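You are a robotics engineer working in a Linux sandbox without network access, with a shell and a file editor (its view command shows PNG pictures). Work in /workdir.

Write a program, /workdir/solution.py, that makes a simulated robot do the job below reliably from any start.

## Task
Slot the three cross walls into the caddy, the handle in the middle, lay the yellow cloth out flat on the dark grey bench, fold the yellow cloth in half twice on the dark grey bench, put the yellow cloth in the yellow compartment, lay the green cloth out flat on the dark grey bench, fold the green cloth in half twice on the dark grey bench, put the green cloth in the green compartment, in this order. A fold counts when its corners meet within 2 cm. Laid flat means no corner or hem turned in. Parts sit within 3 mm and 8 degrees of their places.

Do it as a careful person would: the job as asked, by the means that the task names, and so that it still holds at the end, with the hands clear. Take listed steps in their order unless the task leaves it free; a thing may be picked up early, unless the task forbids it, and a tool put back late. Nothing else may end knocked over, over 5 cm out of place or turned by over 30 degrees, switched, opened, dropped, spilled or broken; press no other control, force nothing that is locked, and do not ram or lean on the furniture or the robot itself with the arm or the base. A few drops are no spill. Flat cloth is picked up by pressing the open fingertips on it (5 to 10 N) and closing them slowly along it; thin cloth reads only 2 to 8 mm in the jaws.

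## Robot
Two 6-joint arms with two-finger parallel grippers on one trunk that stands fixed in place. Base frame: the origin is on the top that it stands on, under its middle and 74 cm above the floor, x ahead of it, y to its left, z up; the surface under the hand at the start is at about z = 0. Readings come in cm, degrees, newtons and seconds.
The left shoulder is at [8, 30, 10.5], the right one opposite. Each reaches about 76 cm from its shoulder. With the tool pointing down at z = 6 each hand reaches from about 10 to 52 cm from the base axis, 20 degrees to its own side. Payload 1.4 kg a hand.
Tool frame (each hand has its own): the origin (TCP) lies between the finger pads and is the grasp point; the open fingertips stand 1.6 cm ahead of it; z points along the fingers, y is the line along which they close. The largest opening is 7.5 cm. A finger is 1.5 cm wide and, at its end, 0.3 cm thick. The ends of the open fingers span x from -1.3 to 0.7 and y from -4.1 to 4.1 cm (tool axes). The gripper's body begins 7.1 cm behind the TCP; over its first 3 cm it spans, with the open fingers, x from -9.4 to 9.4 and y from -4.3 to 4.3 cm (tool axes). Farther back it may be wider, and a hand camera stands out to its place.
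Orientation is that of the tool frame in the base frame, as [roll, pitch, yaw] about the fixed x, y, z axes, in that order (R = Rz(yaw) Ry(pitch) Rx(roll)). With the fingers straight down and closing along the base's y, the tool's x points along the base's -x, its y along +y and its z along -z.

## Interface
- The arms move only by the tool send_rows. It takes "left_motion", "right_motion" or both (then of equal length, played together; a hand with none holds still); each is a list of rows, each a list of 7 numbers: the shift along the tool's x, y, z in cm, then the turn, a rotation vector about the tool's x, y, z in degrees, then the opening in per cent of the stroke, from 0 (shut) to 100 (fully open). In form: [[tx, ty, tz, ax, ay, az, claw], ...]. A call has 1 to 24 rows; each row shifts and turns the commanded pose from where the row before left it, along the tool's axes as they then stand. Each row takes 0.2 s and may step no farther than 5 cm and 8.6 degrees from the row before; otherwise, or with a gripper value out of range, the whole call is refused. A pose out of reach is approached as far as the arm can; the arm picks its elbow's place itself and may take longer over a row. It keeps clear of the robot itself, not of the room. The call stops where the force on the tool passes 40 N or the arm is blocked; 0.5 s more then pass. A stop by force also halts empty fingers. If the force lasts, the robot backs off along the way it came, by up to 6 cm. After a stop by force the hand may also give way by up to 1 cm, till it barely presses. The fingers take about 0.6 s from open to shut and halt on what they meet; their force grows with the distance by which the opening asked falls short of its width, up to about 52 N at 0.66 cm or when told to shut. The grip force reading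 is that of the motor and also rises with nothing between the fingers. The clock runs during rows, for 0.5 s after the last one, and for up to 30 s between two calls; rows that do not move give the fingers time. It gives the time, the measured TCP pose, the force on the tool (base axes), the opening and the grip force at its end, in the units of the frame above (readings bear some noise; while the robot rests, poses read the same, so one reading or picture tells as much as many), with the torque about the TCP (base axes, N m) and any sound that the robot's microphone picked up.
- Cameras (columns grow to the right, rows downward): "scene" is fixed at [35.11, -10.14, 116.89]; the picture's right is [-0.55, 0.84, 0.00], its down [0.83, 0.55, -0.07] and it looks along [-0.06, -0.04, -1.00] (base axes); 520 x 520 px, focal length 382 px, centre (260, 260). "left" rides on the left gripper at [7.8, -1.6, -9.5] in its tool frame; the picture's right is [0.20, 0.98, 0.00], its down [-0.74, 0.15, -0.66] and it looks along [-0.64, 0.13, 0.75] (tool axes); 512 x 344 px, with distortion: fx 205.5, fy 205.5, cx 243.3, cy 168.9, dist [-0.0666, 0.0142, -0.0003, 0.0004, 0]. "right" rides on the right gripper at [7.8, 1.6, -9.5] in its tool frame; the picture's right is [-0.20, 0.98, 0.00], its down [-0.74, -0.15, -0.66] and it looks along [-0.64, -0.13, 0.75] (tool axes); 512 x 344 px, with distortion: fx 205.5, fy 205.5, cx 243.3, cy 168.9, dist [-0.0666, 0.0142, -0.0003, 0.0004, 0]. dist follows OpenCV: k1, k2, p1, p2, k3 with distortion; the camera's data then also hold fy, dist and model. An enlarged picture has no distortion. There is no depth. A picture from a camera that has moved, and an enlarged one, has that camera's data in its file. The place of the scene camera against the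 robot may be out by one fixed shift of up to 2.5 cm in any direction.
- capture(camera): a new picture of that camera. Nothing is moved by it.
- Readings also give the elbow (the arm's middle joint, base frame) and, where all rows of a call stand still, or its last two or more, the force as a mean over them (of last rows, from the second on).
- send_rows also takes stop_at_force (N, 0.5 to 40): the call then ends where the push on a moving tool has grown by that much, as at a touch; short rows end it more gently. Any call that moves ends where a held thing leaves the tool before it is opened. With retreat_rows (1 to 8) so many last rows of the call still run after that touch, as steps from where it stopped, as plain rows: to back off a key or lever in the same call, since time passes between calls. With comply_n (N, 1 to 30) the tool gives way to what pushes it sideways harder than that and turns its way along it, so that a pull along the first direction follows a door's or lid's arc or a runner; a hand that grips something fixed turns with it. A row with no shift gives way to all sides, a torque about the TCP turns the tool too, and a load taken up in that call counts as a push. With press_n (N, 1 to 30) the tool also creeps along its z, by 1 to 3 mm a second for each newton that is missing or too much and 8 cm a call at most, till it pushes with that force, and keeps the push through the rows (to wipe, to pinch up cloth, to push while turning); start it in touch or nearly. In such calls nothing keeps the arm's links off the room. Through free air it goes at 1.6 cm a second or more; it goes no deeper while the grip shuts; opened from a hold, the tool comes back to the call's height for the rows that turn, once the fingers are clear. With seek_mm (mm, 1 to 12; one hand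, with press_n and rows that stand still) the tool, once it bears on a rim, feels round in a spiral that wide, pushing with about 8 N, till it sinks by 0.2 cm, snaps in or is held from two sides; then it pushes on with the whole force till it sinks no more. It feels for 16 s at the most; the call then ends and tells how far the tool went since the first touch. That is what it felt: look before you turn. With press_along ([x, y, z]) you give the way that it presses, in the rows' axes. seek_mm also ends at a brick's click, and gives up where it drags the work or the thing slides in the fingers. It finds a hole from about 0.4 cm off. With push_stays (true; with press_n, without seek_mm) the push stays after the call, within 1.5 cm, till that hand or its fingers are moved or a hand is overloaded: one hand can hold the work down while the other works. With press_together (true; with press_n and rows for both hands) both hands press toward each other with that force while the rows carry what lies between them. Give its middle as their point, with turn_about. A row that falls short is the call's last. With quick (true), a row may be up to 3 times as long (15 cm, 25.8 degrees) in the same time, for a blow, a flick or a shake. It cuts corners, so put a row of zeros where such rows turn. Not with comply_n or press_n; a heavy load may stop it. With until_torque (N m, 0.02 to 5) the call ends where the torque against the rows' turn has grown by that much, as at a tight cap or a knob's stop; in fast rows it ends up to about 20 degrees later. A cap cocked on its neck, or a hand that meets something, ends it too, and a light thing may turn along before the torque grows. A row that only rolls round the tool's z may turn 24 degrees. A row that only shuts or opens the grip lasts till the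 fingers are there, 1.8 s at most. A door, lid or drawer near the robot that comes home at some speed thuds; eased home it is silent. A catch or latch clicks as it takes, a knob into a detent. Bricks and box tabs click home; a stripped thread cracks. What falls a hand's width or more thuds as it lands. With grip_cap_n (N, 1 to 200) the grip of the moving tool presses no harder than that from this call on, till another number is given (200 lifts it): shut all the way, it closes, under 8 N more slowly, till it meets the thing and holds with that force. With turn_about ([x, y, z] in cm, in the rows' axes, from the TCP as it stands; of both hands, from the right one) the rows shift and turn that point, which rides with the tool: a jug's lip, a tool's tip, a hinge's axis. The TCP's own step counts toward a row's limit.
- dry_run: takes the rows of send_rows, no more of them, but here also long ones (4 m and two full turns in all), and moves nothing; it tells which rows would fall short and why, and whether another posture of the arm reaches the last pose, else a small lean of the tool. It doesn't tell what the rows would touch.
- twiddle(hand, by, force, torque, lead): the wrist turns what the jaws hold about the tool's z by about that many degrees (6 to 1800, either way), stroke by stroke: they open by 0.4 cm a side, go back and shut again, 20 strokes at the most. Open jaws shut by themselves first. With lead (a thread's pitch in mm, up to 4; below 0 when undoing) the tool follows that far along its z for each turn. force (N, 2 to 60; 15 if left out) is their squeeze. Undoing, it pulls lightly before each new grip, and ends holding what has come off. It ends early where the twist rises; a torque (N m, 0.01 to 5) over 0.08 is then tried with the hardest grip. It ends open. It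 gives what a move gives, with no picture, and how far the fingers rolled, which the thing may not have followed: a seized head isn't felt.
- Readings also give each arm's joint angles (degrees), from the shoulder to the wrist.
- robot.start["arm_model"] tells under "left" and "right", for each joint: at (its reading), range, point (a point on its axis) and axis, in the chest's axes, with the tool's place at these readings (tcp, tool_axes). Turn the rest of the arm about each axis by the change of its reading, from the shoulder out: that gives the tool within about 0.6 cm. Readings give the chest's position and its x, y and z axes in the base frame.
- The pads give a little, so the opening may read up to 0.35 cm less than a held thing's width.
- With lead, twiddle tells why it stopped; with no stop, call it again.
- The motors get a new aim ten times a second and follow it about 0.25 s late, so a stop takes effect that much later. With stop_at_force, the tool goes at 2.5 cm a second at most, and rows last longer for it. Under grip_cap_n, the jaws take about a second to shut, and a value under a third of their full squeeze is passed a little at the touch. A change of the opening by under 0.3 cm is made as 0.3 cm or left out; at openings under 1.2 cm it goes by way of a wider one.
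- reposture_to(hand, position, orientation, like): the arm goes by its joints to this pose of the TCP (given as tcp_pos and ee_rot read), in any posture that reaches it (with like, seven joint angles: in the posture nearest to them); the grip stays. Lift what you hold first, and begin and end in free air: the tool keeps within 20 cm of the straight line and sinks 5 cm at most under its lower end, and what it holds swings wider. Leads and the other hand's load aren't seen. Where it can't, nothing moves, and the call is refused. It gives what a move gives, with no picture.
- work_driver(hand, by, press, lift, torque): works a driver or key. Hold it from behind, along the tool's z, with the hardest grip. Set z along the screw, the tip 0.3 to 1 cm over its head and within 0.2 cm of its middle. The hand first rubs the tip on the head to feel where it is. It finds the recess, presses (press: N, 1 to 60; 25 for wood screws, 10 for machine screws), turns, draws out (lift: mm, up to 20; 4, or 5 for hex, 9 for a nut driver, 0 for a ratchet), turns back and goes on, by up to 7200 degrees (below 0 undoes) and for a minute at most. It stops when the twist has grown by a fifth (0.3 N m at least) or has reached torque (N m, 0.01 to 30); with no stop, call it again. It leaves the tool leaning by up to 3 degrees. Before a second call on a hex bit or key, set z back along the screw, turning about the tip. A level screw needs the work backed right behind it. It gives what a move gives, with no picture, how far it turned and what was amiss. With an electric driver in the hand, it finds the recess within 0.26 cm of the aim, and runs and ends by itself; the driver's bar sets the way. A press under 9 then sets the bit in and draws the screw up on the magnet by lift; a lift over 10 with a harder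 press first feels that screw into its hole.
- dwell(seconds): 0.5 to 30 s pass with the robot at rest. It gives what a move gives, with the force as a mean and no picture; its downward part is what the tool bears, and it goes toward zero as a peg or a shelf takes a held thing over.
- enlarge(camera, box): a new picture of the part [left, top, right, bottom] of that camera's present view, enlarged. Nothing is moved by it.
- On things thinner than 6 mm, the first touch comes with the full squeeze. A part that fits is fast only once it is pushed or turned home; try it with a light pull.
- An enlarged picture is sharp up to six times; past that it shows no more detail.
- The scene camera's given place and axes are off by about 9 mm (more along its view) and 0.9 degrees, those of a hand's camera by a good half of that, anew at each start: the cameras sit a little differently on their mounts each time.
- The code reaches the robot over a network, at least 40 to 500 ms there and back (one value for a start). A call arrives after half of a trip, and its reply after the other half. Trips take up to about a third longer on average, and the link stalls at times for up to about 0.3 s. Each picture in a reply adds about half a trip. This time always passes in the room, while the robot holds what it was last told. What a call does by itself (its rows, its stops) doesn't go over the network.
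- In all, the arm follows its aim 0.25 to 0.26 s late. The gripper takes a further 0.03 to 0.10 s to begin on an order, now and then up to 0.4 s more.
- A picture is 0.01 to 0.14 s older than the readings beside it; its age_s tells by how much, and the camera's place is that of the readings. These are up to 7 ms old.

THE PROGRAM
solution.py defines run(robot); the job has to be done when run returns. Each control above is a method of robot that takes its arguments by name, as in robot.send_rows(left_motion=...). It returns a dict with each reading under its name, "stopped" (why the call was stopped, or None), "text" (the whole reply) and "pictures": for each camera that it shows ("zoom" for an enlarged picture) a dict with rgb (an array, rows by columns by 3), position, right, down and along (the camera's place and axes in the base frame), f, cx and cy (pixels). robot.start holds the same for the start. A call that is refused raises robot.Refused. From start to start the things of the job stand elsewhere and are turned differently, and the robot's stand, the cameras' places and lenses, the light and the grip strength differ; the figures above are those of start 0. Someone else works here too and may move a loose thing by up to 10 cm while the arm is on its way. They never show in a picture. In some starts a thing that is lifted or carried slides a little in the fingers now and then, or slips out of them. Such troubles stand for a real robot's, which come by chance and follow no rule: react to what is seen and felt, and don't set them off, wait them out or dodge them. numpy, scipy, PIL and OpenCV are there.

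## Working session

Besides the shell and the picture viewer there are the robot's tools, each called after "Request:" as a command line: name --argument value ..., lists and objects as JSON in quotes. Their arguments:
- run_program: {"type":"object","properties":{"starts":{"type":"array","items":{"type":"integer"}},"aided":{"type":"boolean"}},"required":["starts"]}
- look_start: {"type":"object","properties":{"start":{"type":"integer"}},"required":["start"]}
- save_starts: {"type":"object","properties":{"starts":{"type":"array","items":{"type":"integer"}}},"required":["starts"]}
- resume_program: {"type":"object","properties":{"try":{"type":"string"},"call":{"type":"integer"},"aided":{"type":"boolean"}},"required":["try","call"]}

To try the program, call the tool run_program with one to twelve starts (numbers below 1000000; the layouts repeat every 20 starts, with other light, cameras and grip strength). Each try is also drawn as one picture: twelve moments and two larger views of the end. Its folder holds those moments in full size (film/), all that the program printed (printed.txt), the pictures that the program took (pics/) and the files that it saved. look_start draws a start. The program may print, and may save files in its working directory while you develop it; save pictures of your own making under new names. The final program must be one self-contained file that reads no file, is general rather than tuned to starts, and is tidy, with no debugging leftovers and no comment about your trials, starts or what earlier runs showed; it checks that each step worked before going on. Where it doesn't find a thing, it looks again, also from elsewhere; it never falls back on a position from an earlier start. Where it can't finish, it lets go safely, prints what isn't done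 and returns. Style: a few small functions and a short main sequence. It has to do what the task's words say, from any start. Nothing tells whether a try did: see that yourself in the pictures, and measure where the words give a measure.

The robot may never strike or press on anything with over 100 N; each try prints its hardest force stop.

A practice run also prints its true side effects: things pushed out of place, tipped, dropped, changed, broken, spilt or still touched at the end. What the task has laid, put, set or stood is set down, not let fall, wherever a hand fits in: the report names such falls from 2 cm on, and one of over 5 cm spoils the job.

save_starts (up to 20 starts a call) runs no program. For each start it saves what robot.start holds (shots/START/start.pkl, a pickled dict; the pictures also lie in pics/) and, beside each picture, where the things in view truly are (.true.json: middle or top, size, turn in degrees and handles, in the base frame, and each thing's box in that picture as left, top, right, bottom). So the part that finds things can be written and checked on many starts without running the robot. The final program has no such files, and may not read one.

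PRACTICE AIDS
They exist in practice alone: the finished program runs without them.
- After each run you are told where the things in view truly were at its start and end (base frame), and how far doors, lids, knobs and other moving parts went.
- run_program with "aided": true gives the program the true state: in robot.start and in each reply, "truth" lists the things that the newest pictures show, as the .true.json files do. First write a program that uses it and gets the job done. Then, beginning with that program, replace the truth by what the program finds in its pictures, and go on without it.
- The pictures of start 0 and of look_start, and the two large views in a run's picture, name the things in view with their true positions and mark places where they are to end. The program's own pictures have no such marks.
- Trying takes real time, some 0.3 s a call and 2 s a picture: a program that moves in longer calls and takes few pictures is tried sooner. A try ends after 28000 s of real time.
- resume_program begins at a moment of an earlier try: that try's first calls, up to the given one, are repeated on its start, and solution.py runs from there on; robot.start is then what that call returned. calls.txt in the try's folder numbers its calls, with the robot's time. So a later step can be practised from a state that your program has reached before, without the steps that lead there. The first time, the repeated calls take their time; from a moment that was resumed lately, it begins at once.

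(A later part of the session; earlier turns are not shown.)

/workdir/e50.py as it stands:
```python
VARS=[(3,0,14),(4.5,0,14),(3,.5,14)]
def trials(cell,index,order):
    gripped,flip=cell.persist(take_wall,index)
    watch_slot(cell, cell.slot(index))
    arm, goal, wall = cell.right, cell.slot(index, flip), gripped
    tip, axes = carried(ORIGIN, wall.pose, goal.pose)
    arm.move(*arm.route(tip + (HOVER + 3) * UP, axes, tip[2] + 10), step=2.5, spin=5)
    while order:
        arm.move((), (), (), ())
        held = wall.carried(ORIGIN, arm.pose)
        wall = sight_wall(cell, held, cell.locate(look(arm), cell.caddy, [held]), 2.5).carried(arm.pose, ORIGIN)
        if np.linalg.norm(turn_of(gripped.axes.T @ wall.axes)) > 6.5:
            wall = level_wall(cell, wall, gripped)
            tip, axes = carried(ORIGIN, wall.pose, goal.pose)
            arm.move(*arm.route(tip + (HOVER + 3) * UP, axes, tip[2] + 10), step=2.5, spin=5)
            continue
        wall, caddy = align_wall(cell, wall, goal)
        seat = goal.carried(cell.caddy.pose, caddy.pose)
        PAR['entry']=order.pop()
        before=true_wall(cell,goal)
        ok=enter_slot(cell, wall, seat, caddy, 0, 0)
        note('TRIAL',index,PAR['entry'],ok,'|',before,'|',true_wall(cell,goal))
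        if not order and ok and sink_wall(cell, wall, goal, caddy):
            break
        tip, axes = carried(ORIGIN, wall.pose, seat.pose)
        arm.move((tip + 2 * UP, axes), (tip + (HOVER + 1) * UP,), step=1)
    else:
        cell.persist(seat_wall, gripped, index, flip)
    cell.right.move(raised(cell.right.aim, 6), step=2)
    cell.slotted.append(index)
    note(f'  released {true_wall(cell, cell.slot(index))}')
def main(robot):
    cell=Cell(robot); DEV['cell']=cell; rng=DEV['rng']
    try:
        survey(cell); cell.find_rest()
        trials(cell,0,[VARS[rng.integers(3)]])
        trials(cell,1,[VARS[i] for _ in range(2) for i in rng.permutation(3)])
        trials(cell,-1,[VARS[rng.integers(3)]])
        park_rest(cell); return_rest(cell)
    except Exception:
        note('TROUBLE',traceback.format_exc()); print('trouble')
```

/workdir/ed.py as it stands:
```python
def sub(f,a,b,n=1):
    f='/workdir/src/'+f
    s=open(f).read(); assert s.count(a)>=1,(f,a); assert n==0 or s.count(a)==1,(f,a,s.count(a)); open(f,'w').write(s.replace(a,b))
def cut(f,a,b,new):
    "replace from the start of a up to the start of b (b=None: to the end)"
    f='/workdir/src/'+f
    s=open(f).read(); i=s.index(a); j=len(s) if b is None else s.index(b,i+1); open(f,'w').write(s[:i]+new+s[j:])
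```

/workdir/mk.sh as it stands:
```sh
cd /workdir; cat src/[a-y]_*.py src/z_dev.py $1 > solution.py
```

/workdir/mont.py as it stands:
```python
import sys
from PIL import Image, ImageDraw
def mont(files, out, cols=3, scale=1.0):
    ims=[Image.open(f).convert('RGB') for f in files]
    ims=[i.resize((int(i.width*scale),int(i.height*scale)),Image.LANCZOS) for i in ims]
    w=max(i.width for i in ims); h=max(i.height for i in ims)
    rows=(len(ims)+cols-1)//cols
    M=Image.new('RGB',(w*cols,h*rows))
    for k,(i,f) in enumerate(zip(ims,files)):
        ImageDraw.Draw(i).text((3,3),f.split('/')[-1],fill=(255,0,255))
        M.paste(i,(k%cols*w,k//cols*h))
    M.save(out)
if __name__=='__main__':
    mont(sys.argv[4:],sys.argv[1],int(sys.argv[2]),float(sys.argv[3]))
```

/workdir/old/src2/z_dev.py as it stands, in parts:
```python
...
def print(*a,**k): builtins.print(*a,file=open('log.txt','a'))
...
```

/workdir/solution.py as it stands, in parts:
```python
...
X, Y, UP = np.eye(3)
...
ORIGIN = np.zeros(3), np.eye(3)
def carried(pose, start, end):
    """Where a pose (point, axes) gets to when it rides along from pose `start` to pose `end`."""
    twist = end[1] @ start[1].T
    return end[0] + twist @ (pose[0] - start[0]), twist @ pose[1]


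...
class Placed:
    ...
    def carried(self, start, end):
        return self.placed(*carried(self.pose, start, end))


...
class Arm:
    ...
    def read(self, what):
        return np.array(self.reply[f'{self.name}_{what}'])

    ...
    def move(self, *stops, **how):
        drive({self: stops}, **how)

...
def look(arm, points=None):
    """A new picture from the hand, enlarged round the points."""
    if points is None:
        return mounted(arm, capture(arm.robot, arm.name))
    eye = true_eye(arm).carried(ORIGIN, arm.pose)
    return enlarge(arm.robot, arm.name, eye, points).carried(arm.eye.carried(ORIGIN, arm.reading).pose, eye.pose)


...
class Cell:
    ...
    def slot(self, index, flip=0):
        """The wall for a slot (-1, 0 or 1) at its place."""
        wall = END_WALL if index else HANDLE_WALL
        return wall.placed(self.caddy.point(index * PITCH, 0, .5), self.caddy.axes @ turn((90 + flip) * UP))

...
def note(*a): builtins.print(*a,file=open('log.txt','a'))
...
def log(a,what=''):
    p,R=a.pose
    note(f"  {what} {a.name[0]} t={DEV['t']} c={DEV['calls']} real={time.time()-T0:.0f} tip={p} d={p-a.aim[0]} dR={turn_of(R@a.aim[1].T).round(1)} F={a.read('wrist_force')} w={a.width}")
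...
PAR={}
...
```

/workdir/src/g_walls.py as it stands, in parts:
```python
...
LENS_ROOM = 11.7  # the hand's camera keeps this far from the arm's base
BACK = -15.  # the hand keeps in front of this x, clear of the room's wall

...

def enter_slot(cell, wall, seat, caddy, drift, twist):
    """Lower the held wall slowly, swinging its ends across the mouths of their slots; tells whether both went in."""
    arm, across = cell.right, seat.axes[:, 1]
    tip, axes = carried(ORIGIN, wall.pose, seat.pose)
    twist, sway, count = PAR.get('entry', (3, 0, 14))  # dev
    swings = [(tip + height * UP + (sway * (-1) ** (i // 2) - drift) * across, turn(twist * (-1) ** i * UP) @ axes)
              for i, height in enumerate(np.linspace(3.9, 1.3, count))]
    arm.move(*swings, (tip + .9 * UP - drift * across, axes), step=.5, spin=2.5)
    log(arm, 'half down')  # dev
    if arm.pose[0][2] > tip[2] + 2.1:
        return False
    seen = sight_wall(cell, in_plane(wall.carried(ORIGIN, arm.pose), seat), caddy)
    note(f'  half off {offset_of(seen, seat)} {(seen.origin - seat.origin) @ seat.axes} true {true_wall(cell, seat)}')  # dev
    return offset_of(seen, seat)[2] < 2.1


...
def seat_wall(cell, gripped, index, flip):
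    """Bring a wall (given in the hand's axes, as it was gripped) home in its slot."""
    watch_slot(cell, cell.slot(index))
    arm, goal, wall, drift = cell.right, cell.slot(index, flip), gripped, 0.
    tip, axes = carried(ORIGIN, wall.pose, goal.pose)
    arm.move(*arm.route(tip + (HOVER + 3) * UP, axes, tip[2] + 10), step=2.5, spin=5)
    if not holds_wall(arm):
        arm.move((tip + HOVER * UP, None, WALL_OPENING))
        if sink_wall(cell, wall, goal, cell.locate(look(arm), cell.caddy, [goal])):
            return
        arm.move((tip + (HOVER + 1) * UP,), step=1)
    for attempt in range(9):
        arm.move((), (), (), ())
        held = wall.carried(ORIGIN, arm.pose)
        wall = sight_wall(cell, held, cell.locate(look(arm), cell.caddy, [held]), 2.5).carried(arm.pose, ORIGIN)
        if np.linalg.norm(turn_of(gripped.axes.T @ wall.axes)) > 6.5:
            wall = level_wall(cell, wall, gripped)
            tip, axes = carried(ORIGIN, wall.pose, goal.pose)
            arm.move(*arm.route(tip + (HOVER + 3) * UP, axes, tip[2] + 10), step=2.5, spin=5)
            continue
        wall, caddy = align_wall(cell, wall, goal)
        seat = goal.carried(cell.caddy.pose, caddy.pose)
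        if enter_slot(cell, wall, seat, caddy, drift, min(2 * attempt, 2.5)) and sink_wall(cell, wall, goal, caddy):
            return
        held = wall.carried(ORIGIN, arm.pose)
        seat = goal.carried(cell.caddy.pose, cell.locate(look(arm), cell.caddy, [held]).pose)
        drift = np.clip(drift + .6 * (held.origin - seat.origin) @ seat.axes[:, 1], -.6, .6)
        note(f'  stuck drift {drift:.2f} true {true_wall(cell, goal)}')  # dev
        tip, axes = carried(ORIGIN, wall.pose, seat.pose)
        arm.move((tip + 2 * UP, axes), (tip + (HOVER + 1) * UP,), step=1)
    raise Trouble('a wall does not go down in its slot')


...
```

```bash
cd /workdir; cp -r src old/src22; PYTHONPATH=. python3 - <<'E'
from ed import *
s=open('src/g_walls.py').read()
a=s.index('def enter_slot'); b=s.index("    log(arm, 'half down')")
s=s[:a]+'''def enter_slot(cell, wall, seat, caddy, sweep):
    """Set the held wall down short of its slots and draw it across their mouths; tells whether both its ends went in."""
    arm, (tip, axes) = cell.right, carried(ORIGIN, wall.pose, seat.pose)
    outward = seat.axes[:, 1] * np.sign((tip - arm.base) @ seat.axes[:, 1])  # the way in which a pressed hand gives
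    arm.move(*[(tip + shift * outward + height * UP, axes) for shift, height in sweep], step=.25)
'''+s[b:]
s=s.replace("enter_slot(cell, wall, seat, caddy, drift, min(2 * attempt, 2.5))","enter_slot(cell, wall, seat, caddy, SWEEPS[attempt % len(SWEEPS)])")
a=s.index("        held = wall.carried(ORIGIN, arm.pose)\n        seat = goal.carried(cell.caddy.pose, cell.locate"); b=s.index("        note(f'  stuck")
s=s[:a]+s[b:]
s=s.replace("stuck drift {drift:.2f} true","stuck true").replace("    arm, goal, wall, drift = cell.right, cell.slot(index, flip), gripped, 0.","    arm, goal, wall = cell.right, cell.slot(index, flip), gripped")
s=s.replace("BACK = -15.","SWEEPS = [((0, 2.8), (-.5, 2.8), (-.5, 2), (.8, 1.6), (0, 1)), ((0, 2.8), (-.5, 2.8), (-.5, 1.9), (.3, 1.1), (0, 1))]\nBACK = -15.")
open('src/g_walls.py','w').write(s)
e=open('e50.py').read()
e=e.replace("VARS=[(3,0,14),(4.5,0,14),(3,.5,14)]","VARS=[0,1]")
e=e.replace("ok=enter_slot(cell, wall, seat, caddy, 0, 0)","t0=DEV['n']; ok=enter_slot(cell, wall, seat, caddy, SWEEPS[PAR['entry']])\n        if DEV['n']==t0: look(arm)")
e=e[:e.index('        trials(cell,0')]+'''        trials(cell,0,[rng.integers(2)])
        trials(cell,1,[i for _ in range(3) for i in rng.permutation(2)])
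    except Exception:
        note('TROUBLE',traceback.format_exc()); print('trouble')
'''
open('e51.py','w').write(e)
E
sed -n '/^def enter_slot/,/^def sink/p;/^def seat_wall/,/^def choose/p' src/g_walls.py; bash mk.sh e51.py; python3 -m py_compile solution.py
```

```text
def enter_slot(cell, wall, seat, caddy, sweep):
    """Set the held wall down short of its slots and draw it across their mouths; tells whether both its ends went in."""
    arm, (tip, axes) = cell.right, carried(ORIGIN, wall.pose, seat.pose)
    outward = seat.axes[:, 1] * np.sign((tip - arm.base) @ seat.axes[:, 1])  # the way in which a pressed hand gives
    arm.move(*[(tip + shift * outward + height * UP, axes) for shift, height in sweep], step=.25)
    log(arm, 'half down')  # dev
    if arm.pose[0][2] > tip[2] + 2.1:
        return False
    seen = sight_wall(cell, in_plane(wall.carried(ORIGIN, arm.pose), seat), caddy)
    note(f'  half off {offset_of(seen, seat)} {(seen.origin - seat.origin) @ seat.axes} true {true_wall(cell, seat)}')  # dev
    return offset_of(seen, seat)[2] < 2.1


def sink_wall(cell, wall, goal, caddy):
def seat_wall(cell, gripped, index, flip):
    """Bring a wall (given in the hand's axes, as it was gripped) home in its slot."""
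    watch_slot(cell, cell.slot(index))
    arm, goal, wall = cell.right, cell.slot(index, flip), gripped
    tip, axes = carried(ORIGIN, wall.pose, goal.pose)
    arm.move(*arm.route(tip + (HOVER + 3) * UP, axes, tip[2] + 10), step=2.5, spin=5)
    if not holds_wall(arm):
        arm.move((tip + HOVER * UP, None, WALL_OPENING))
        if sink_wall(cell, wall, goal, cell.locate(look(arm), cell.caddy, [goal])):
            return
        arm.move((tip + (HOVER + 1) * UP,), step=1)
    for attempt in range(9):
        arm.move((), (), (), ())
        held = wall.carried(ORIGIN, arm.pose)
        wall = sight_wall(cell, held, cell.locate(look(arm), cell.caddy, [held]), 2.5).carried(arm.pose, ORIGIN)
        if np.linalg.norm(turn_of(gripped.axes.T @ wall.axes)) > 6.5:
            wall = level_wall(cell, wall, gripped)
            tip, axes = carried(ORIGIN, wall.pose, goal.pose)
            arm.move(*arm.route(tip + (HOVER + 3) * UP, axes, tip[2] + 10), step=2.5, spin=5)
            continue
        wall, caddy = align_wall(cell, wall, goal)
        seat = goal.carried(cell.caddy.pose, caddy.pose)
        if enter_slot(cell, wall, seat, caddy, SWEEPS[attempt % len(SWEEPS)]) and sink_wall(cell, wall, goal, caddy):
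            return
        note(f'  stuck true {true_wall(cell, goal)}')  # dev
        tip, axes = carried(ORIGIN, wall.pose, seat.pose)
        arm.move((tip + 2 * UP, axes), (tip + (HOVER + 1) * UP,), step=1)
    raise Trouble('a wall does not go down in its slot')


def choose_wall(cell, index):
```

Request:
run_program --starts '[305,310,197,199,191]' --aided true

```text
start 305: the program ran to its end; ended at 238 s after 172 calls; force stops 0; side effects: none; picture: runs/088_start305/film.png
truly, at the start (base frame, cm): end wall middle [32.7, -21.4, 2.3], turned -143.0 degrees; handle wall middle [30.7, -18.9, 3.6], turned -143.0 degrees; end wall middle [28.8, -16.3, 2.3], turned -143.0 degrees; yellow cloth middle [34.2, -58.8, 0.0], its own corners [[49.8, -72.3, 0.1], [47.8, -44.3, 0.1], [19.5, -45.8, 0.1], [21.5, -73.8, 0.1]], 100% lying open; dark grey bench top [13.5, -29.0, 0.0], turned 90.0 degrees; yellow compartment top [35.4, 5.5, 0.5], turned 90.0 degrees; green cloth middle [7.6, -63.2, 0.1], its own corners [[24.2, -75.3, 0.1], [19.9, -47.5, 0.2], [-8.2, -51.5, 0.1], [-3.8, -79.3, 0.1]], 100% lying open; green compartment top [16.6, 5.5, 0.5], turned 90.0 degrees; wall rest middle [30.7, -18.9, 0.8], turned 127.0 degrees; cloth caddy middle [26.0, 5.5, 2.0], turned 90.0 degrees
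truly, at the end (base frame, cm): end wall middle [44.9, 5.8, 2.3], turned -90.0 degrees; handle wall middle [26.2, 5.5, 3.6], turned -90.0 degrees; yellow cloth middle [34.2, -58.8, 0.0], its own corners [[49.8, -72.3, 0.1], [47.8, -44.3, 0.1], [19.5, -45.8, 0.1], [21.5, -73.8, 0.1]], 100% lying open; yellow compartment top [35.5, 5.7, 0.5], turned 90.0 degrees; green cloth middle [7.6, -63.2, 0.1], its own corners [[24.2, -75.3, 0.1], [19.9, -47.5, 0.2], [-8.2, -51.5, 0.1], [-3.8, -79.3, 0.1]], 100% lying open; green compartment top [16.7, 5.6, 0.5], turned 90.0 degrees; cloth caddy middle [26.1, 5.6, 2.0], turned 90.0 degrees; wall rest middle [30.9, -19.1, 0.8], turned 127.0 degrees; wipes carton middle [-13.0, 24.0, 5.5], turned 86.0 degrees

start 310: the program ran to its end; ended at 218 s after 159 calls; force stops 0; side effects: none; picture: runs/088_start310/film.png
truly, at the start (base frame, cm): end wall middle [29.4, -23.1, 2.3], turned 174.0 degrees; handle wall middle [29.7, -19.9, 3.6], turned 174.0 degrees; end wall middle [30.1, -16.8, 2.3], turned 174.0 degrees; yellow cloth middle [39.0, -66.0, 0.0], its own corners [[52.2, -81.9, 0.1], [53.2, -54.0, -3.0], [26.7, -50.7, 0.1], [24.0, -78.7, 0.3]], 100% lying open; dark grey bench top [13.5, -29.0, 0.0], turned 90.0 degrees; yellow compartment top [35.4, 5.5, 0.5], turned 90.0 degrees; green cloth middle [12.1, -60.5, 0.1], its own corners [[24.0, -77.3, 0.2], [28.8, -49.6, 0.1], [1.0, -44.3, 0.1], [-3.8, -72.0, 0.1]], 100% lying open; green compartment top [16.6, 5.5, 0.5], turned 90.0 degrees; wall rest middle [29.7, -19.9, 0.8], turned 84.0 degrees; cloth caddy middle [26.0, 5.5, 2.0], turned 90.0 degrees
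truly, at the end (base frame, cm): end wall middle [45.0, 5.8, 2.3], turned -89.0 degrees; handle wall middle [26.2, 5.5, 3.6], turned -90.0 degrees; end wall middle [30.1, -16.4, 2.3], turned 174.0 degrees; yellow cloth middle [39.0, -66.0, 0.0], its own corners [[52.2, -81.9, 0.1], [53.2, -54.0, -3.0], [26.7, -50.7, 0.1], [24.0, -78.7, 0.3]], 100% lying open; yellow compartment top [35.6, 5.7, 0.5], turned 91.0 degrees; green cloth middle [12.1, -60.5, 0.1], its own corners [[24.0, -77.3, 0.2], [28.8, -49.6, 0.1], [1.0, -44.3, 0.1], [-3.8, -72.0, 0.1]], 100% lying open; green compartment top [16.8, 5.5, 0.5], turned 91.0 degrees; cloth caddy middle [26.2, 5.6, 2.0], turned 91.0 degrees; wall rest middle [29.8, -19.6, 0.8], turned 84.0 degrees; wipes carton middle [-13.0, 24.0, 5.5], turned 86.0 degrees

start 197: the program ran to its end; ended at 276 s after 164 calls; force stops 0; side effects: none; picture: runs/088_start197/film.png
truly, at the start (base frame, cm): end wall middle [24.5, -17.5, 2.3], turned 176.0 degrees; handle wall middle [24.7, -14.3, 3.6], turned 176.0 degrees; end wall middle [24.9, -11.1, 2.3], turned 176.0 degrees; yellow cloth middle [39.9, -69.3, 0.1], its own corners [[56.5, -81.5, 0.1], [52.3, -53.7, 0.1], [24.2, -57.5, 0.1], [28.4, -85.3, 0.3]], 100% lying open; yellow compartment top [40.4, 5.5, 0.5], turned 90.0 degrees; green cloth middle [14.5, -60.7, 0.1], its own corners [[29.5, -74.9, 0.2], [28.7, -46.7, 0.1], [0.4, -47.1, 0.1], [1.2, -75.2, 0.1]], 100% lying open; green compartment top [21.6, 5.5, 0.5], turned 90.0 degrees; wall rest middle [24.7, -14.3, 0.8], turned 86.0 degrees; cloth caddy middle [31.0, 5.5, 2.0], turned 90.0 degrees
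truly, at the end (base frame, cm): end wall middle [49.0, 5.3, 2.3], turned -91.0 degrees; handle wall middle [30.2, 5.5, 3.6], turned -91.0 degrees; end wall middle [25.0, -10.8, 2.3], turned 176.0 degrees; yellow cloth middle [39.9, -69.3, 0.1], its own corners [[56.5, -81.5, 0.1], [52.3, -53.7, 0.1], [24.2, -57.5, 0.1], [28.4, -85.3, 0.3]], 100% lying open; dark grey bench top [18.5, -29.0, 0.0], turned 90.0 degrees; yellow compartment top [39.6, 5.3, 0.5], turned 89.0 degrees; green cloth middle [14.5, -60.7, 0.1], its own corners [[29.5, -74.9, 0.2], [28.7, -46.7, 0.1], [0.4, -47.1, 0.1], [1.2, -75.2, 0.1]], 100% lying open; green compartment top [20.8, 5.5, 0.5], turned 89.0 degrees; cloth caddy middle [30.2, 5.4, 2.0], turned 89.0 degrees; wall rest middle [24.7, -14.0, 0.8], turned 86.0 degrees

start 199: the program ran to its end; ended at 213 s after 151 calls; force stops 0; side effects: none; picture: runs/088_start199/film.png
truly, at the start (base frame, cm): end wall middle [27.3, -24.2, 2.3], turned 147.0 degrees; handle wall middle [29.1, -21.5, 3.6], turned 147.0 degrees; end wall middle [30.8, -18.9, 2.3], turned 147.0 degrees; yellow cloth middle [33.5, -59.9, 0.0], its own corners [[46.8, -75.7, 0.1], [49.2, -47.6, 0.1], [21.0, -44.7, 0.1], [18.6, -72.8, 0.1]], 100% lying open; dark grey bench top [13.5, -29.0, 0.0], turned 90.0 degrees; yellow compartment top [35.4, 5.5, 0.5], turned 90.0 degrees; green cloth middle [7.6, -60.8, 0.1], its own corners [[23.3, -74.2, 0.1], [21.1, -46.1, 0.2], [-7.2, -47.9, 0.1], [-5.0, -76.0, 0.1]], 100% lying open; green compartment top [16.6, 5.5, 0.5], turned 90.0 degrees; wall rest middle [29.1, -21.5, 0.8], turned 57.0 degrees; cloth caddy middle [26.0, 5.5, 2.0], turned 90.0 degrees
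truly, at the end (base frame, cm): end wall middle [45.0, 5.8, 2.3], turned -90.0 degrees; handle wall middle [26.2, 5.6, 3.6], turned -90.0 degrees; end wall middle [30.9, -18.7, 2.3], turned 146.0 degrees; yellow cloth middle [33.5, -59.9, 0.0], its own corners [[46.8, -75.7, 0.1], [49.2, -47.6, 0.1], [21.0, -44.7, 0.1], [18.6, -72.8, 0.1]], 100% lying open; yellow compartment top [35.6, 5.7, 0.5], turned 90.0 degrees; green cloth middle [7.6, -60.8, 0.1], its own corners [[23.3, -74.2, 0.1], [21.1, -46.1, 0.2], [-7.2, -47.9, 0.1], [-5.0, -76.0, 0.1]], 100% lying open; green compartment top [16.8, 5.6, 0.5], turned 90.0 degrees; cloth caddy middle [26.2, 5.6, 2.0], turned 90.0 degrees; wall rest middle [29.1, -21.4, 0.8], turned 56.0 degrees

start 191: the program ran to its end; ended at 219 s after 155 calls; force stops 0; side effects: none; picture: runs/088_start191/film.png
truly, at the start (base frame, cm): end wall middle [31.4, -20.7, 2.3], turned 176.0 degrees; handle wall middle [31.6, -17.5, 3.6], turned 176.0 degrees; end wall middle [31.8, -14.3, 2.3], turned 176.0 degrees; yellow cloth middle [44.3, -66.8, 0.0], its own corners [[59.3, -79.3, -3.2], [57.0, -51.4, 0.1], [28.8, -54.8, 0.1], [32.7, -82.7, 0.1]], 100% lying open; dark grey bench top [18.5, -29.0, 0.0], turned 90.0 degrees; yellow compartment top [40.4, 5.5, 0.5], turned 90.0 degrees; green cloth middle [16.2, -71.2, 0.1], its own corners [[34.1, -81.5, 0.3], [26.8, -54.3, 0.1], [-0.8, -61.3, 0.1], [6.6, -88.4, 0.1]], 100% lying open; green compartment top [21.6, 5.5, 0.5], turned 90.0 degrees; wall rest middle [31.6, -17.5, 0.8], turned 86.0 degrees; cloth caddy middle [31.0, 5.5, 2.0], turned 90.0 degrees
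truly, at the end (base frame, cm): end wall middle [49.7, 5.5, 2.3], turned -90.0 degrees; handle wall middle [30.9, 5.7, 3.6], turned -90.0 degrees; end wall middle [31.9, -13.9, 2.3], turned 176.0 degrees; yellow cloth middle [44.3, -66.8, 0.0], its own corners [[59.3, -79.3, -3.2], [57.0, -51.4, 0.1], [28.8, -54.8, 0.1], [32.7, -82.7, 0.1]], 100% lying open; yellow compartment top [40.3, 5.6, 0.5], turned 90.0 degrees; green cloth middle [16.2, -71.2, 0.1], its own corners [[34.1, -81.5, 0.3], [26.8, -54.3, 0.1], [-0.8, -61.3, 0.1], [6.6, -88.4, 0.1]], 100% lying open; green compartment top [21.5, 5.6, 0.5], turned 90.0 degrees; cloth caddy middle [30.9, 5.6, 2.0], turned 90.0 degrees; wall rest middle [31.6, -17.1, 0.8], turned 86.0 degrees
```

```bash
cd /workdir; for f in runs/088_*/log.txt; do echo $f; grep -h "TRIAL\|half down\|levelling\|TROUBLE\|STOP" $f | sed -e 's/t=.*tip=\[[^]]*\]//' | cut -c1-200; done
```

```text
runs/088_start191/log.txt
  half down r  d=[ 0.01 -0.02 -0.1 ] dR=[0.  0.5 0.1] F=[3.2 4.8 1.1] w=0.41
TRIAL 0 0 True | [0.1 0.1 4.7] yaw -1 tilt 1 z [5.1, 11.4] caddy [31.0, 5.5] 90.0 | [ 0.  -0.1  0.8] yaw 0 tilt 0 z [1.2, 7.6] caddy [31.0, 5.5] 90.0
  half down r  d=[-0.26  0.24  1.21] dR=[ 0.5 -0.3  0.1] F=[4.2 0.8 4.4] w=0.41
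TRIAL 1 1 False | [-0.1   0.2   4.35] yaw 0 tilt 2 z [4.5, 8.7] caddy [31.0, 5.6] 90.0 | [-0.2   0.1   2.35] yaw -1 tilt 1 z [2.6, 6.5] caddy [31.0, 5.6] 90.0
  half down r  d=[-0.09  0.19 -0.25] dR=[ 0.3 -0.1  0.6] F=[ 7.6  2.3 -0.5] w=0.41
TRIAL 1 0 True | [-0.2   0.    4.45] yaw -1 tilt 1 z [4.8, 8.5] caddy [31.0, 5.6] 90.0 | [-0.    0.1   0.85] yaw 0 tilt 0 z [1.3, 4.8] caddy [31.0, 5.6] 90.0
  half down r  d=[0.09 0.19 0.  ] dR=[ 0.6 -0.4  0.4] F=[7.2 3.3 0.3] w=0.41
TRIAL 1 0 True | [0.1  0.1  4.65] yaw -1 tilt 1 z [5.1, 8.8] caddy [31.0, 5.6] 90.0 | [-0.    0.1   1.05] yaw 0 tilt 1 z [1.5, 5.1] caddy [31.1, 5.7] 90.0
  half down r  d=[-0.21  0.08  1.39] dR=[ 0.4 -0.3 -0.1] F=[3.4 2.3 3.9] w=0.41
TRIAL 1 1 False | [-0.1   0.2   4.65] yaw 0 tilt 0 z [5.1, 8.6] caddy [31.0, 5.6] 90.0 | [-0.3   0.1   2.55] yaw -1 tilt 0 z [3.0, 6.5] caddy [31.0, 5.6] 90.0
  half down r  d=[0.05 0.06 0.21] dR=[ 0.2 -0.5  0.4] F=[4.  2.6 1. ] w=0.41
TRIAL 1 1 True | [-0.1   0.1   4.75] yaw 0 tilt 0 z [5.2, 8.8] caddy [31.0, 5.6] 90.0 | [-0.    0.2   1.15] yaw 0 tilt 1 z [1.5, 5.3] caddy [31.0, 5.7] 90.0
  half down r  d=[-0.01  0.02 -0.25] dR=[ 0.1 -0.3  0.3] F=[ 6.9  2.6 -0.1] w=0.41
TRIAL 1 0 True | [-0.1   0.    4.55] yaw -1 tilt 0 z [4.9, 8.6] caddy [31.0, 5.7] 90.0 | [ 0.   -0.1   0.95] yaw 0 tilt 1 z [1.4, 5.0] caddy [30.9, 5.6] 90.0
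runs/088_start197/log.txt
  half down r  d=[-0.02 -0.05 -0.03] dR=[-0.4 -0.4  0.2] F=[3.6 4.  2.4] w=0.42
TRIAL 0 1 True | [-0.1 -0.4  4.4] yaw 0 tilt 1 z [4.8, 11.2] caddy [31.0, 5.5] 90.0 | [ 0.  -0.3  0.9] yaw 0 tilt 1 z [1.3, 7.7] caddy [31.0, 5.5] 90.0
  half down r  d=[ 0.01  0.17 -0.04] dR=[ 0.3 -0.4  0.2] F=[7.2 3.7 0.9] w=0.39
TRIAL 1 0 True | [-0.1   0.1   4.75] yaw 0 tilt 0 z [5.3, 8.8] caddy [30.7, 5.5] 90.0 | [-0.1   0.2   0.85] yaw 0 tilt 1 z [1.3, 4.9] caddy [30.7, 5.5] 90.0
  half down r  d=[-0.04  0.2  -0.44] dR=[-0.1  0.   0.4] F=[5.9 3.4 0.4] w=0.39
TRIAL 1 1 True | [-0.3   0.    4.45] yaw 0 tilt 0 z [4.9, 8.5] caddy [30.7, 5.5] 90.0 | [-0.1   0.    0.55] yaw 0 tilt 0 z [1.1, 4.6] caddy [30.7, 5.5] 90.0
  half down r  d=[ 0.04  0.18 -0.3 ] dR=[ 0.1 -0.2  0.2] F=[ 8.3  4.8 -0.1] w=0.39
TRIAL 1 0 True | [-0.2  -0.1   4.35] yaw -1 tilt 0 z [4.8, 8.3] caddy [30.7, 5.5] 90.0 | [-0.1   0.    0.65] yaw 0 tilt 0 z [1.1, 4.6] caddy [30.7, 5.5] 90.0
  half down r  d=[-0.11  0.09  1.12] dR=[ 0.5 -0.6 -0.4] F=[5.5 1.7 6.4] w=0.39
TRIAL 1 1 False | [-0.2  -0.1   4.95] yaw 0 tilt 0 z [5.5, 9.0] caddy [30.6, 5.5] 90.0 | [-0.2   0.    2.25] yaw -1 tilt 2 z [2.5, 6.5] caddy [30.6, 5.5] 90.0
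  half down r  d=[-0.24  0.09 -0.43] dR=[-0.   0.2  0.2] F=[6.5 2.9 0.2] w=0.39
TRIAL 1 0 True | [-0.1   0.    4.85] yaw 0 tilt 0 z [5.3, 8.9] caddy [30.6, 5.5] 90.0 | [ 0.   -0.2   0.55] yaw 0 tilt 0 z [1.0, 4.5] caddy [30.4, 5.5] 90.0
  half down r  d=[-0.07 -0.09  0.04] dR=[-0.2  0.3 -0.2] F=[3.9 1.6 0.5] w=0.39
TRIAL 1 1 True | [-0.3  -0.3   4.25] yaw 0 tilt 1 z [4.7, 8.3] caddy [30.4, 5.5] 90.0 | [-0.    0.23  0.95] yaw 0 tilt 0 z [1.4, 5.0] caddy [30.2, 5.4] 89.0
runs/088_start199/log.txt
  half down r  d=[0.   0.04 0.2 ] dR=[ 0.3 -0.3  0.1] F=[1.6 3.1 1.5] w=0.41
TRIAL 0 1 True | [ 0.  -0.1  4.6] yaw 0 tilt 0 z [5.0, 11.3] caddy [26.0, 5.5] 90.0 | [-0.1  0.1  1.1] yaw 0 tilt 1 z [1.5, 7.9] caddy [26.0, 5.5] 90.0
  half down r  d=[-0.11  0.21 -0.25] dR=[0.3 0.2 0.4] F=[5.4 3.8 0.5] w=0.41
TRIAL 1 0 True | [-0.1  -0.1   4.45] yaw 0 tilt 0 z [4.9, 8.5] caddy [26.0, 5.5] 90.0 | [-0.   -0.1   0.65] yaw 0 tilt 0 z [1.1, 4.6] caddy [26.0, 5.5] 90.0
  half down r  d=[-0.03  0.26 -0.14] dR=[0.2 0.2 0.2] F=[4.2 3.3 1. ] w=0.41
TRIAL 1 1 True | [-0.1  -0.1   4.55] yaw 0 tilt 0 z [5.0, 8.6] caddy [26.0, 5.5] 90.0 | [-0.    0.1   0.95] yaw 0 tilt 0 z [1.4, 4.9] caddy [26.0, 5.5] 90.0
  half down r  d=[ 0.01  0.13 -0.05] dR=[ 0.1 -0.1  0.2] F=[3.5 3.  0.9] w=0.41
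TRIAL 1 1 True | [0.1  0.1  4.95] yaw -1 tilt 0 z [5.4, 8.9] caddy [26.0, 5.5] 90.0 | [-0.    0.1   0.95] yaw 0 tilt 0 z [1.4, 4.9] caddy [26.1, 5.5] 90.0
  half down r  d=[0.19 0.42 1.45] dR=[ 1.5 -0.7 -0.1] F=[4.8 2.6 4.2] w=0.41
TRIAL 1 0 False | [-0.1   0.1   4.85] yaw 0 tilt 0 z [5.3, 8.9] caddy [26.1, 5.5] 90.0 | [0.2  0.2  2.25] yaw -1 tilt 2 z [2.4, 6.5] caddy [26.2, 5.6] 90.0
  half down r  d=[ 0.06  0.1  -0.16] dR=[-0.2  0.1  0.1] F=[4.2 2.2 1. ] w=0.41
TRIAL 1 1 True | [0.   0.   4.45] yaw 0 tilt 0 z [4.9, 8.5] caddy [26.2, 5.6] 90.0 | [0.   0.3  0.85] yaw 0 tilt 0 z [1.3, 5.0] caddy [26.2, 5.6] 90.0
  half down r  d=[-0.12  0.25 -0.25] dR=[0.1 0.7 0.4] F=[6.9 5.7 0.9] w=0.41
TRIAL 1 0 True | [-0.2   0.1   4.35] yaw 0 tilt 1 z [4.7, 8.4] caddy [26.2, 5.6] 90.0 | [0.   0.2  0.75] yaw 0 tilt 1 z [1.3, 4.8] caddy [26.2, 5.6] 90.0
runs/088_start305/log.txt
  half down r  d=[-0.22 -0.15  1.19] dR=[ 0.3 -0.4 -0.5] F=[1.3 3.  6.9] w=0.42
TRIAL 0 1 False | [0.2 0.2 4.7] yaw 0 tilt 0 z [5.2, 11.5] caddy [26.0, 5.5] 90.0 | [-0.3 -0.1  2.3] yaw -1 tilt 1 z [2.7, 9.2] caddy [26.0, 5.5] 90.0
  half down r  d=[-0.22  0.12  0.99] dR=[ 0.7  0.2 -0.5] F=[2.4 4.5 5. ] w=0.42
  half down r  d=[-0.18 -0.08  0.38] dR=[0.3 0.  0.1] F=[1.3 2.2 1.7] w=0.42
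  half down r  d=[0.33 0.16 1.43] dR=[ 1.  -1.3  0.2] F=[6.5 4.6 5.2] w=0.4
TRIAL 1 0 False | [-0.1   0.    4.95] yaw 0 tilt 0 z [5.5, 9.0] caddy [26.0, 5.5] 90.0 | [ 0.4  -0.1   2.45] yaw 0 tilt 1 z [3.0, 6.5] caddy [26.0, 5.5] 90.0
  half down r  d=[0.37 0.37 1.31] dR=[ 0.8 -1.3  0. ] F=[3.9 2.7 5.3] w=0.4
TRIAL 1 1 False | [-0.1  -0.1   4.75] yaw 0 tilt 1 z [5.2, 8.9] caddy [26.0, 5.4] 90.0 | [0.4  0.1  2.45] yaw 0 tilt 1 z [3.0, 6.5] caddy [26.0, 5.6] 90.0
  half down r  d=[0.3  0.22 1.53] dR=[ 1.3 -1.3  0.1] F=[5.5 3.5 5.9] w=0.4
TRIAL 1 0 False | [0.1  0.1  4.95] yaw 0 tilt 0 z [5.4, 9.0] caddy [26.0, 5.6] 90.0 | [0.5  0.1  2.45] yaw 0 tilt 1 z [3.0, 6.5] caddy [26.0, 5.6] 90.0
  half down r  d=[-0.07  0.32 -0.63] dR=[0.3 0.3 0.4] F=[5.7 3.4 0.6] w=0.4
TRIAL 1 1 True | [-0.2  -0.1   4.45] yaw 0 tilt 1 z [4.8, 8.6] caddy [26.0, 5.6] 90.0 | [-0.1   0.2   0.25] yaw 0 tilt 0 z [0.8, 4.3] caddy [26.1, 5.7] 90.0
  half down r  d=[-0.11  0.05 -0.37] dR=[0.1 0.6 0.2] F=[6.3 3.3 0.4] w=0.4
TRIAL 1 0 True | [-0.    0.1   4.75] yaw 0 tilt 0 z [5.2, 8.8] caddy [26.0, 5.7] 90.0 | [-0.    0.1   0.35] yaw 0 tilt 1 z [0.9, 4.4] caddy [26.1, 5.6] 90.0
  half down r  d=[ 0.04  0.07 -0.07] dR=[-0.1  0.1  0.1] F=[3.8 3.2 0.9] w=0.4
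TRIAL 1 1 True | [-0.    0.1   4.95] yaw 0 tilt 0 z [5.4, 9.0] caddy [26.1, 5.6] 90.0 | [-0.    0.2   0.65] yaw 0 tilt 0 z [1.1, 4.7] caddy [26.1, 5.6] 90.0
runs/088_start310/log.txt
  half down r  d=[-0.09  0.18 -0.14] dR=[0.5 0.3 0.3] F=[3.1 6.  0.4] w=0.41
TRIAL 0 0 True | [-0.2 -0.2  4.2] yaw 0 tilt 0 z [4.6, 10.9] caddy [26.0, 5.5] 90.0 | [ 0.  -0.1  0.6] yaw 0 tilt 1 z [0.9, 7.5] caddy [26.0, 5.5] 90.0
  half down r  d=[ 0.04  0.04 -0.37] dR=[-0.1  0.1  0.4] F=[7.3 4.7 1.6] w=0.41
TRIAL 1 0 True | [-0.    0.3   4.75] yaw 0 tilt 0 z [5.3, 8.8] caddy [26.0, 5.5] 90.0 | [-0.    0.1   0.45] yaw 0 tilt 0 z [0.9, 4.5] caddy [26.0, 5.6] 90.0
  half down r  d=[0.07 0.33 0.28] dR=[ 0.7 -0.2  0.2] F=[4.  2.7 1.1] w=0.41
TRIAL 1 1 True | [-0.2  -0.1   4.35] yaw 0 tilt 1 z [4.7, 8.5] caddy [26.0, 5.6] 90.0 | [-0.    0.4   1.35] yaw 1 tilt 1 z [1.7, 5.5] caddy [26.1, 5.6] 90.0
  half down r  d=[ 0.04  0.02 -0.35] dR=[0.4 0.1 0.2] F=[6.5 4.6 0.5] w=0.41
TRIAL 1 0 True | [-0.    0.2   5.15] yaw 0 tilt 1 z [5.6, 9.3] caddy [26.1, 5.6] 90.0 | [-0.1   0.1   0.35] yaw 1 tilt 1 z [0.8, 4.4] caddy [26.2, 5.6] 90.0
  half down r  d=[0.04 0.01 0.01] dR=[ 0.  -0.1  0.1] F=[3.7 3.  1.1] w=0.41
TRIAL 1 1 True | [0.3  0.6  5.05] yaw 1 tilt 1 z [5.4, 9.2] caddy [26.2, 5.6] 90.0 | [ 0.   -0.13  0.95] yaw 0 tilt 0 z [1.4, 4.9] caddy [26.2, 5.6] 91.0
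  half down r  d=[-0.04  0.07 -0.03] dR=[0.3 0.1 0.2] F=[6.  4.3 1. ] w=0.41
TRIAL 1 0 True | [ 0.   -0.13  4.45] yaw 0 tilt 0 z [5.0, 8.5] caddy [26.2, 5.6] 91.0 | [-0.   -0.33  0.85] yaw 0 tilt 0 z [1.3, 4.9] caddy [26.2, 5.6] 91.0
  half down r  d=[0.07 0.15 0.27] dR=[ 0.7 -0.2  0.2] F=[3.5 2.4 0.6] w=0.41
TRIAL 1 1 True | [-0.1  -0.33  4.45] yaw -1 tilt 0 z [4.9, 8.5] caddy [26.2, 5.6] 91.0 | [0.   0.07 1.35] yaw 0 tilt 1 z [1.7, 5.4] caddy [26.2, 5.6] 91.0
```

```bash
cd /workdir; PYTHONPATH=. python3 - <<'E'
from ed import *
sub('g_walls.py',"SWEEPS = [((0, 2.8), (-.5, 2.8), (-.5, 2), (.8, 1.6), (0, 1)), ((0, 2.8), (-.5, 2.8), (-.5, 1.9), (.3, 1.1), (0, 1))]\n","")
sub('g_walls.py','''def enter_slot(cell, wall, seat, caddy, sweep):
    """Set the held wall down short of its slots and draw it across their mouths; tells whether both its ends went in."""
    arm, (tip, axes) = cell.right, carried(ORIGIN, wall.pose, seat.pose)
    outward = seat.axes[:, 1] * np.sign((tip - arm.base) @ seat.axes[:, 1])  # the way in which a pressed hand gives
    arm.move(*[(tip + shift * outward + height * UP, axes) for shift, height in sweep], step=.25)
''','''def enter_slot(cell, wall, seat, caddy, short):
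    """Lower the held wall, swaying; or set it down `short` of its slots and draw it across them. Tells whether both ends went in."""
    arm, (tip, axes) = cell.right, carried(ORIGIN, wall.pose, seat.pose)
    outward = seat.axes[:, 1] * np.sign((tip - arm.base) @ seat.axes[:, 1])  # the way in which a pressed hand gives
    sway = (0, 2), (.45, 1.9), (-.45, 1.8), (.45, 1.7), (-.45, 1.6), (0, 1.3), (0, .9)
    sweep = (0, 2.8), (-short, 2.8), (-short, 1.7), (short + .4, 1.4), (0, 1)
    arm.move(*[(tip + shift * outward + height * UP, axes) for shift, height in (sweep if short else sway)], step=.25 if short else .4)
''')
sub('g_walls.py',"    for attempt in range(9):\n        arm.move((), (), (), ())","    for short in (0, .5, .7, .5, .9, 0, .5, .7, .9):\n        arm.move((), (), (), ())")
sub('g_walls.py',"SWEEPS[attempt % len(SWEEPS)]","short")
E
cat runs/086_start305/printed.txt; tail -75 runs/086_start305/calls.txt | cut -c1-140; ls runs/086_start305/pics | grep png | tail -32 | tr '\n' ' '; grep -n "STOP\|RETRY\|move rest" runs/087_start304/log.txt | cut -c1-250
```

```text
Trying again: a wall does not go down in its slot.
All done.
569 942.7 s send_rows
570 946.9 s send_rows
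571 947.0 s enlarge
572 949.3 s send_rows
573 949.3 s capture
574 950.1 s enlarge
575 955.9 s send_rows
576 957.6 s send_rows
577 958.4 s send_rows
578 959.6 s send_rows
579 960.7 s send_rows
580 961.9 s send_rows
581 963.3 s send_rows
582 964.0 s send_rows
583 964.8 s send_rows
584 965.6 s send_rows
585 966.4 s send_rows
586 971.8 s send_rows
587 973.9 s send_rows
588 975.3 s send_rows
589 976.5 s send_rows
590 981.0 s send_rows
591 981.0 s enlarge
592 986.5 s send_rows
593 988.9 s send_rows
594 989.7 s send_rows
595 990.8 s send_rows
596 992.0 s send_rows
597 993.2 s send_rows
598 994.5 s send_rows
599 995.3 s send_rows
600 996.1 s send_rows
601 996.8 s send_rows
602 997.6 s send_rows
603 1003.0 s send_rows
604 1005.3 s send_rows
605 1006.6 s send_rows
606 1007.8 s send_rows
607 1012.3 s send_rows
608 1012.3 s enlarge
609 1017.4 s send_rows
610 1018.6 s send_rows
611 1019.9 s send_rows
612 1021.3 s send_rows
613 1026.7 s send_rows
614 1029.3 s send_rows
615 1030.5 s send_rows
616 1031.8 s send_rows
617 1034.6 s send_rows
618 1036.0 s send_rows
619 1038.2 s send_rows
620 1039.5 s send_rows
621 1041.6 s send_rows
622 1047.0 s send_rows
623 1049.0 s send_rows
624 1051.6 s send_rows
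625 1054.0 s send_rows
626 1055.2 s send_rows
627 1060.7 s send_rows
628 1062.9 s send_rows
629 1062.9 s enlarge
630 1065.8 s send_rows
631 1065.9 s capture
632 1067.1 s send_rows
633 1068.1 s send_rows
634 1069.2 s send_rows
635 1071.3 s send_rows
636 1076.8 s send_rows
637 1082.2 s send_rows
638 1085.7 s send_rows
639 1086.6 s send_rows
640 1089.6 s send_rows
641 1089.7 s capture
642 1095.4 s send_rows
643 1099.0 s send_rows
377_zoom.png 394_zoom.png 401_right.png 421_right.png 423_right.png 425_right.png 444_zoom.png 446_scene.png 447_zoom.png 461_zoom.png 475_zoom.png 497_zoom.png 501_scene.png 509_scene.png 518_zoom.png 520_left.png 521_right.png 545_zoom.png 561_zoom.png 575_zoom.png 582_right.png 601_right.png 603_right.png 605_right.png 624_zoom.png 626_scene.png 627_zoom.png 644_zoom.png 662_zoom.png 684_zoom.png 686_right.png 696_right.png 25:== move rest [ 27.7  -21.18   0.75] [  -0.      0.   -104.87] -> [ 33.68 -16.59   0.75] [  -0.      0.   -104.15]
135:== move rest [ 25.96 -22.53   0.75] [  -0.      0.   -109.75] -> [ -5.84 -38.3    0.75] [ -0.     0.   -84.98]
141:== move rest [ -6.46 -38.41   0.75] [ -0.    0.  -85.9] -> [ 20.03 -26.96   0.75] [  -0.      0.   -114.75]
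149:RETRY move_rest Stopped('a pose was out of reach')
151:== move rest [ -1.28 -52.62   0.75] [ -0.     0.   -90.29] -> [ 27.7  -21.18   0.75] [  -0.      0.   -104.87]
```

```bash
cd /workdir; P=runs/086_start305/pics; python3 mont.py m1.png 4 0.75 $P/518_zoom.png $P/545_zoom.png $P/561_zoom.png $P/575_zoom.png $P/624_zoom.png $P/644_zoom.png $P/662_zoom.png $P/684_zoom.png $P/582_right.png $P/601_right.png $P/603_right.png $P/605_right.png; sed -n 135,153p runs/087_start304/log.txt | cut -c1-400
```

```text
== move rest [ 25.96 -22.53   0.75] [  -0.      0.   -109.75] -> [ -5.84 -38.3    0.75] [ -0.     0.   -84.98]
   locate share 0.59 moved [ 0.6  -0.07  0.05] [ 0.19  0.14 -0.7 ]
  before grip r t=311.3 c=193 real=415 tip=[ 26.77 -22.38   0.75] d=[ 0.25  0.18 -0.04] dR=[ 0.4 -0.6  0.1] F=[-1.4 -0.9 -1. ] w=3.63
  gripped r t=313.1 c=194 real=417 tip=[ 26.81 -22.42   0.78] d=[ 0.29  0.14 -0.02] dR=[ 0.2 -0.8 -0.3] F=[-0.7 -2.1  0.1] w=1.52
   SHIFT wall rest [ 29.2 -19.1 130. ] [-10.8 -40.9 -60. ] call 201
   locate share 0.57 moved [-0.38 -0.22  0.55] [-0.24  0.17  0.28]
== move rest [ -6.46 -38.41   0.75] [ -0.    0.  -85.9] -> [ 20.03 -26.96   0.75] [  -0.      0.   -114.75]
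   locate share 0.56 moved [-0.16 -0.22  0.59] [-0.28  0.23  0.38]
  before grip r t=335.4 c=206 real=440 tip=[ -6.81 -38.85   1.21] d=[-0.18 -0.25 -0.1 ] dR=[-0.6  0.4  0.2] F=[2.  1.3 0.1] w=3.59
  gripped r t=336.9 c=207 real=441 tip=[ -6.83 -38.84   1.24] d=[-0.19 -0.24 -0.07] dR=[-0.5  0.5  0.3] F=[ 1.5  0.3 -0.4] w=1.52
   TEXT 208 ["right hand out of reach, approached as far as the arm can: row 13 (row 13: the arm would meet the robot's body; short by 0.6 cm and 3.0 degrees)"]
   TEXT 210 ["right hand out of reach, approached as far as the arm can: row 1 (row 1: the arm would meet the robot's body; short by 1.0 cm and 0.0 degrees)"]
   SHIFT wall rest [-10.8 -40.9 -60. ] [ -0.6 -48.1 -17. ] call 213
   locate share 0.61 moved [-0.35  0.28  0.45] [-0.33  0.14 -0.58]
RETRY move_rest Stopped('a pose was out of reach')
   locate share 0.60 moved [-0.29  0.37 -0.22] [ 0.04  0.08 -0.34]
== move rest [ -1.28 -52.62   0.75] [ -0.     0.   -90.29] -> [ 27.7  -21.18   0.75] [  -0.      0.   -104.87]
   locate share 0.59 moved [-0.72 -0.28  0.33] [-0.29  0.06  0.95]
  before grip r t=372.8 c=229 real=484 tip=[ -2.13 -53.05   1.08] d=[-0.21 -0.13 -0.02] dR=[-0.3  0.4 -0.2] F=[ 0.  -2.4  0.1] w=3.63
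```

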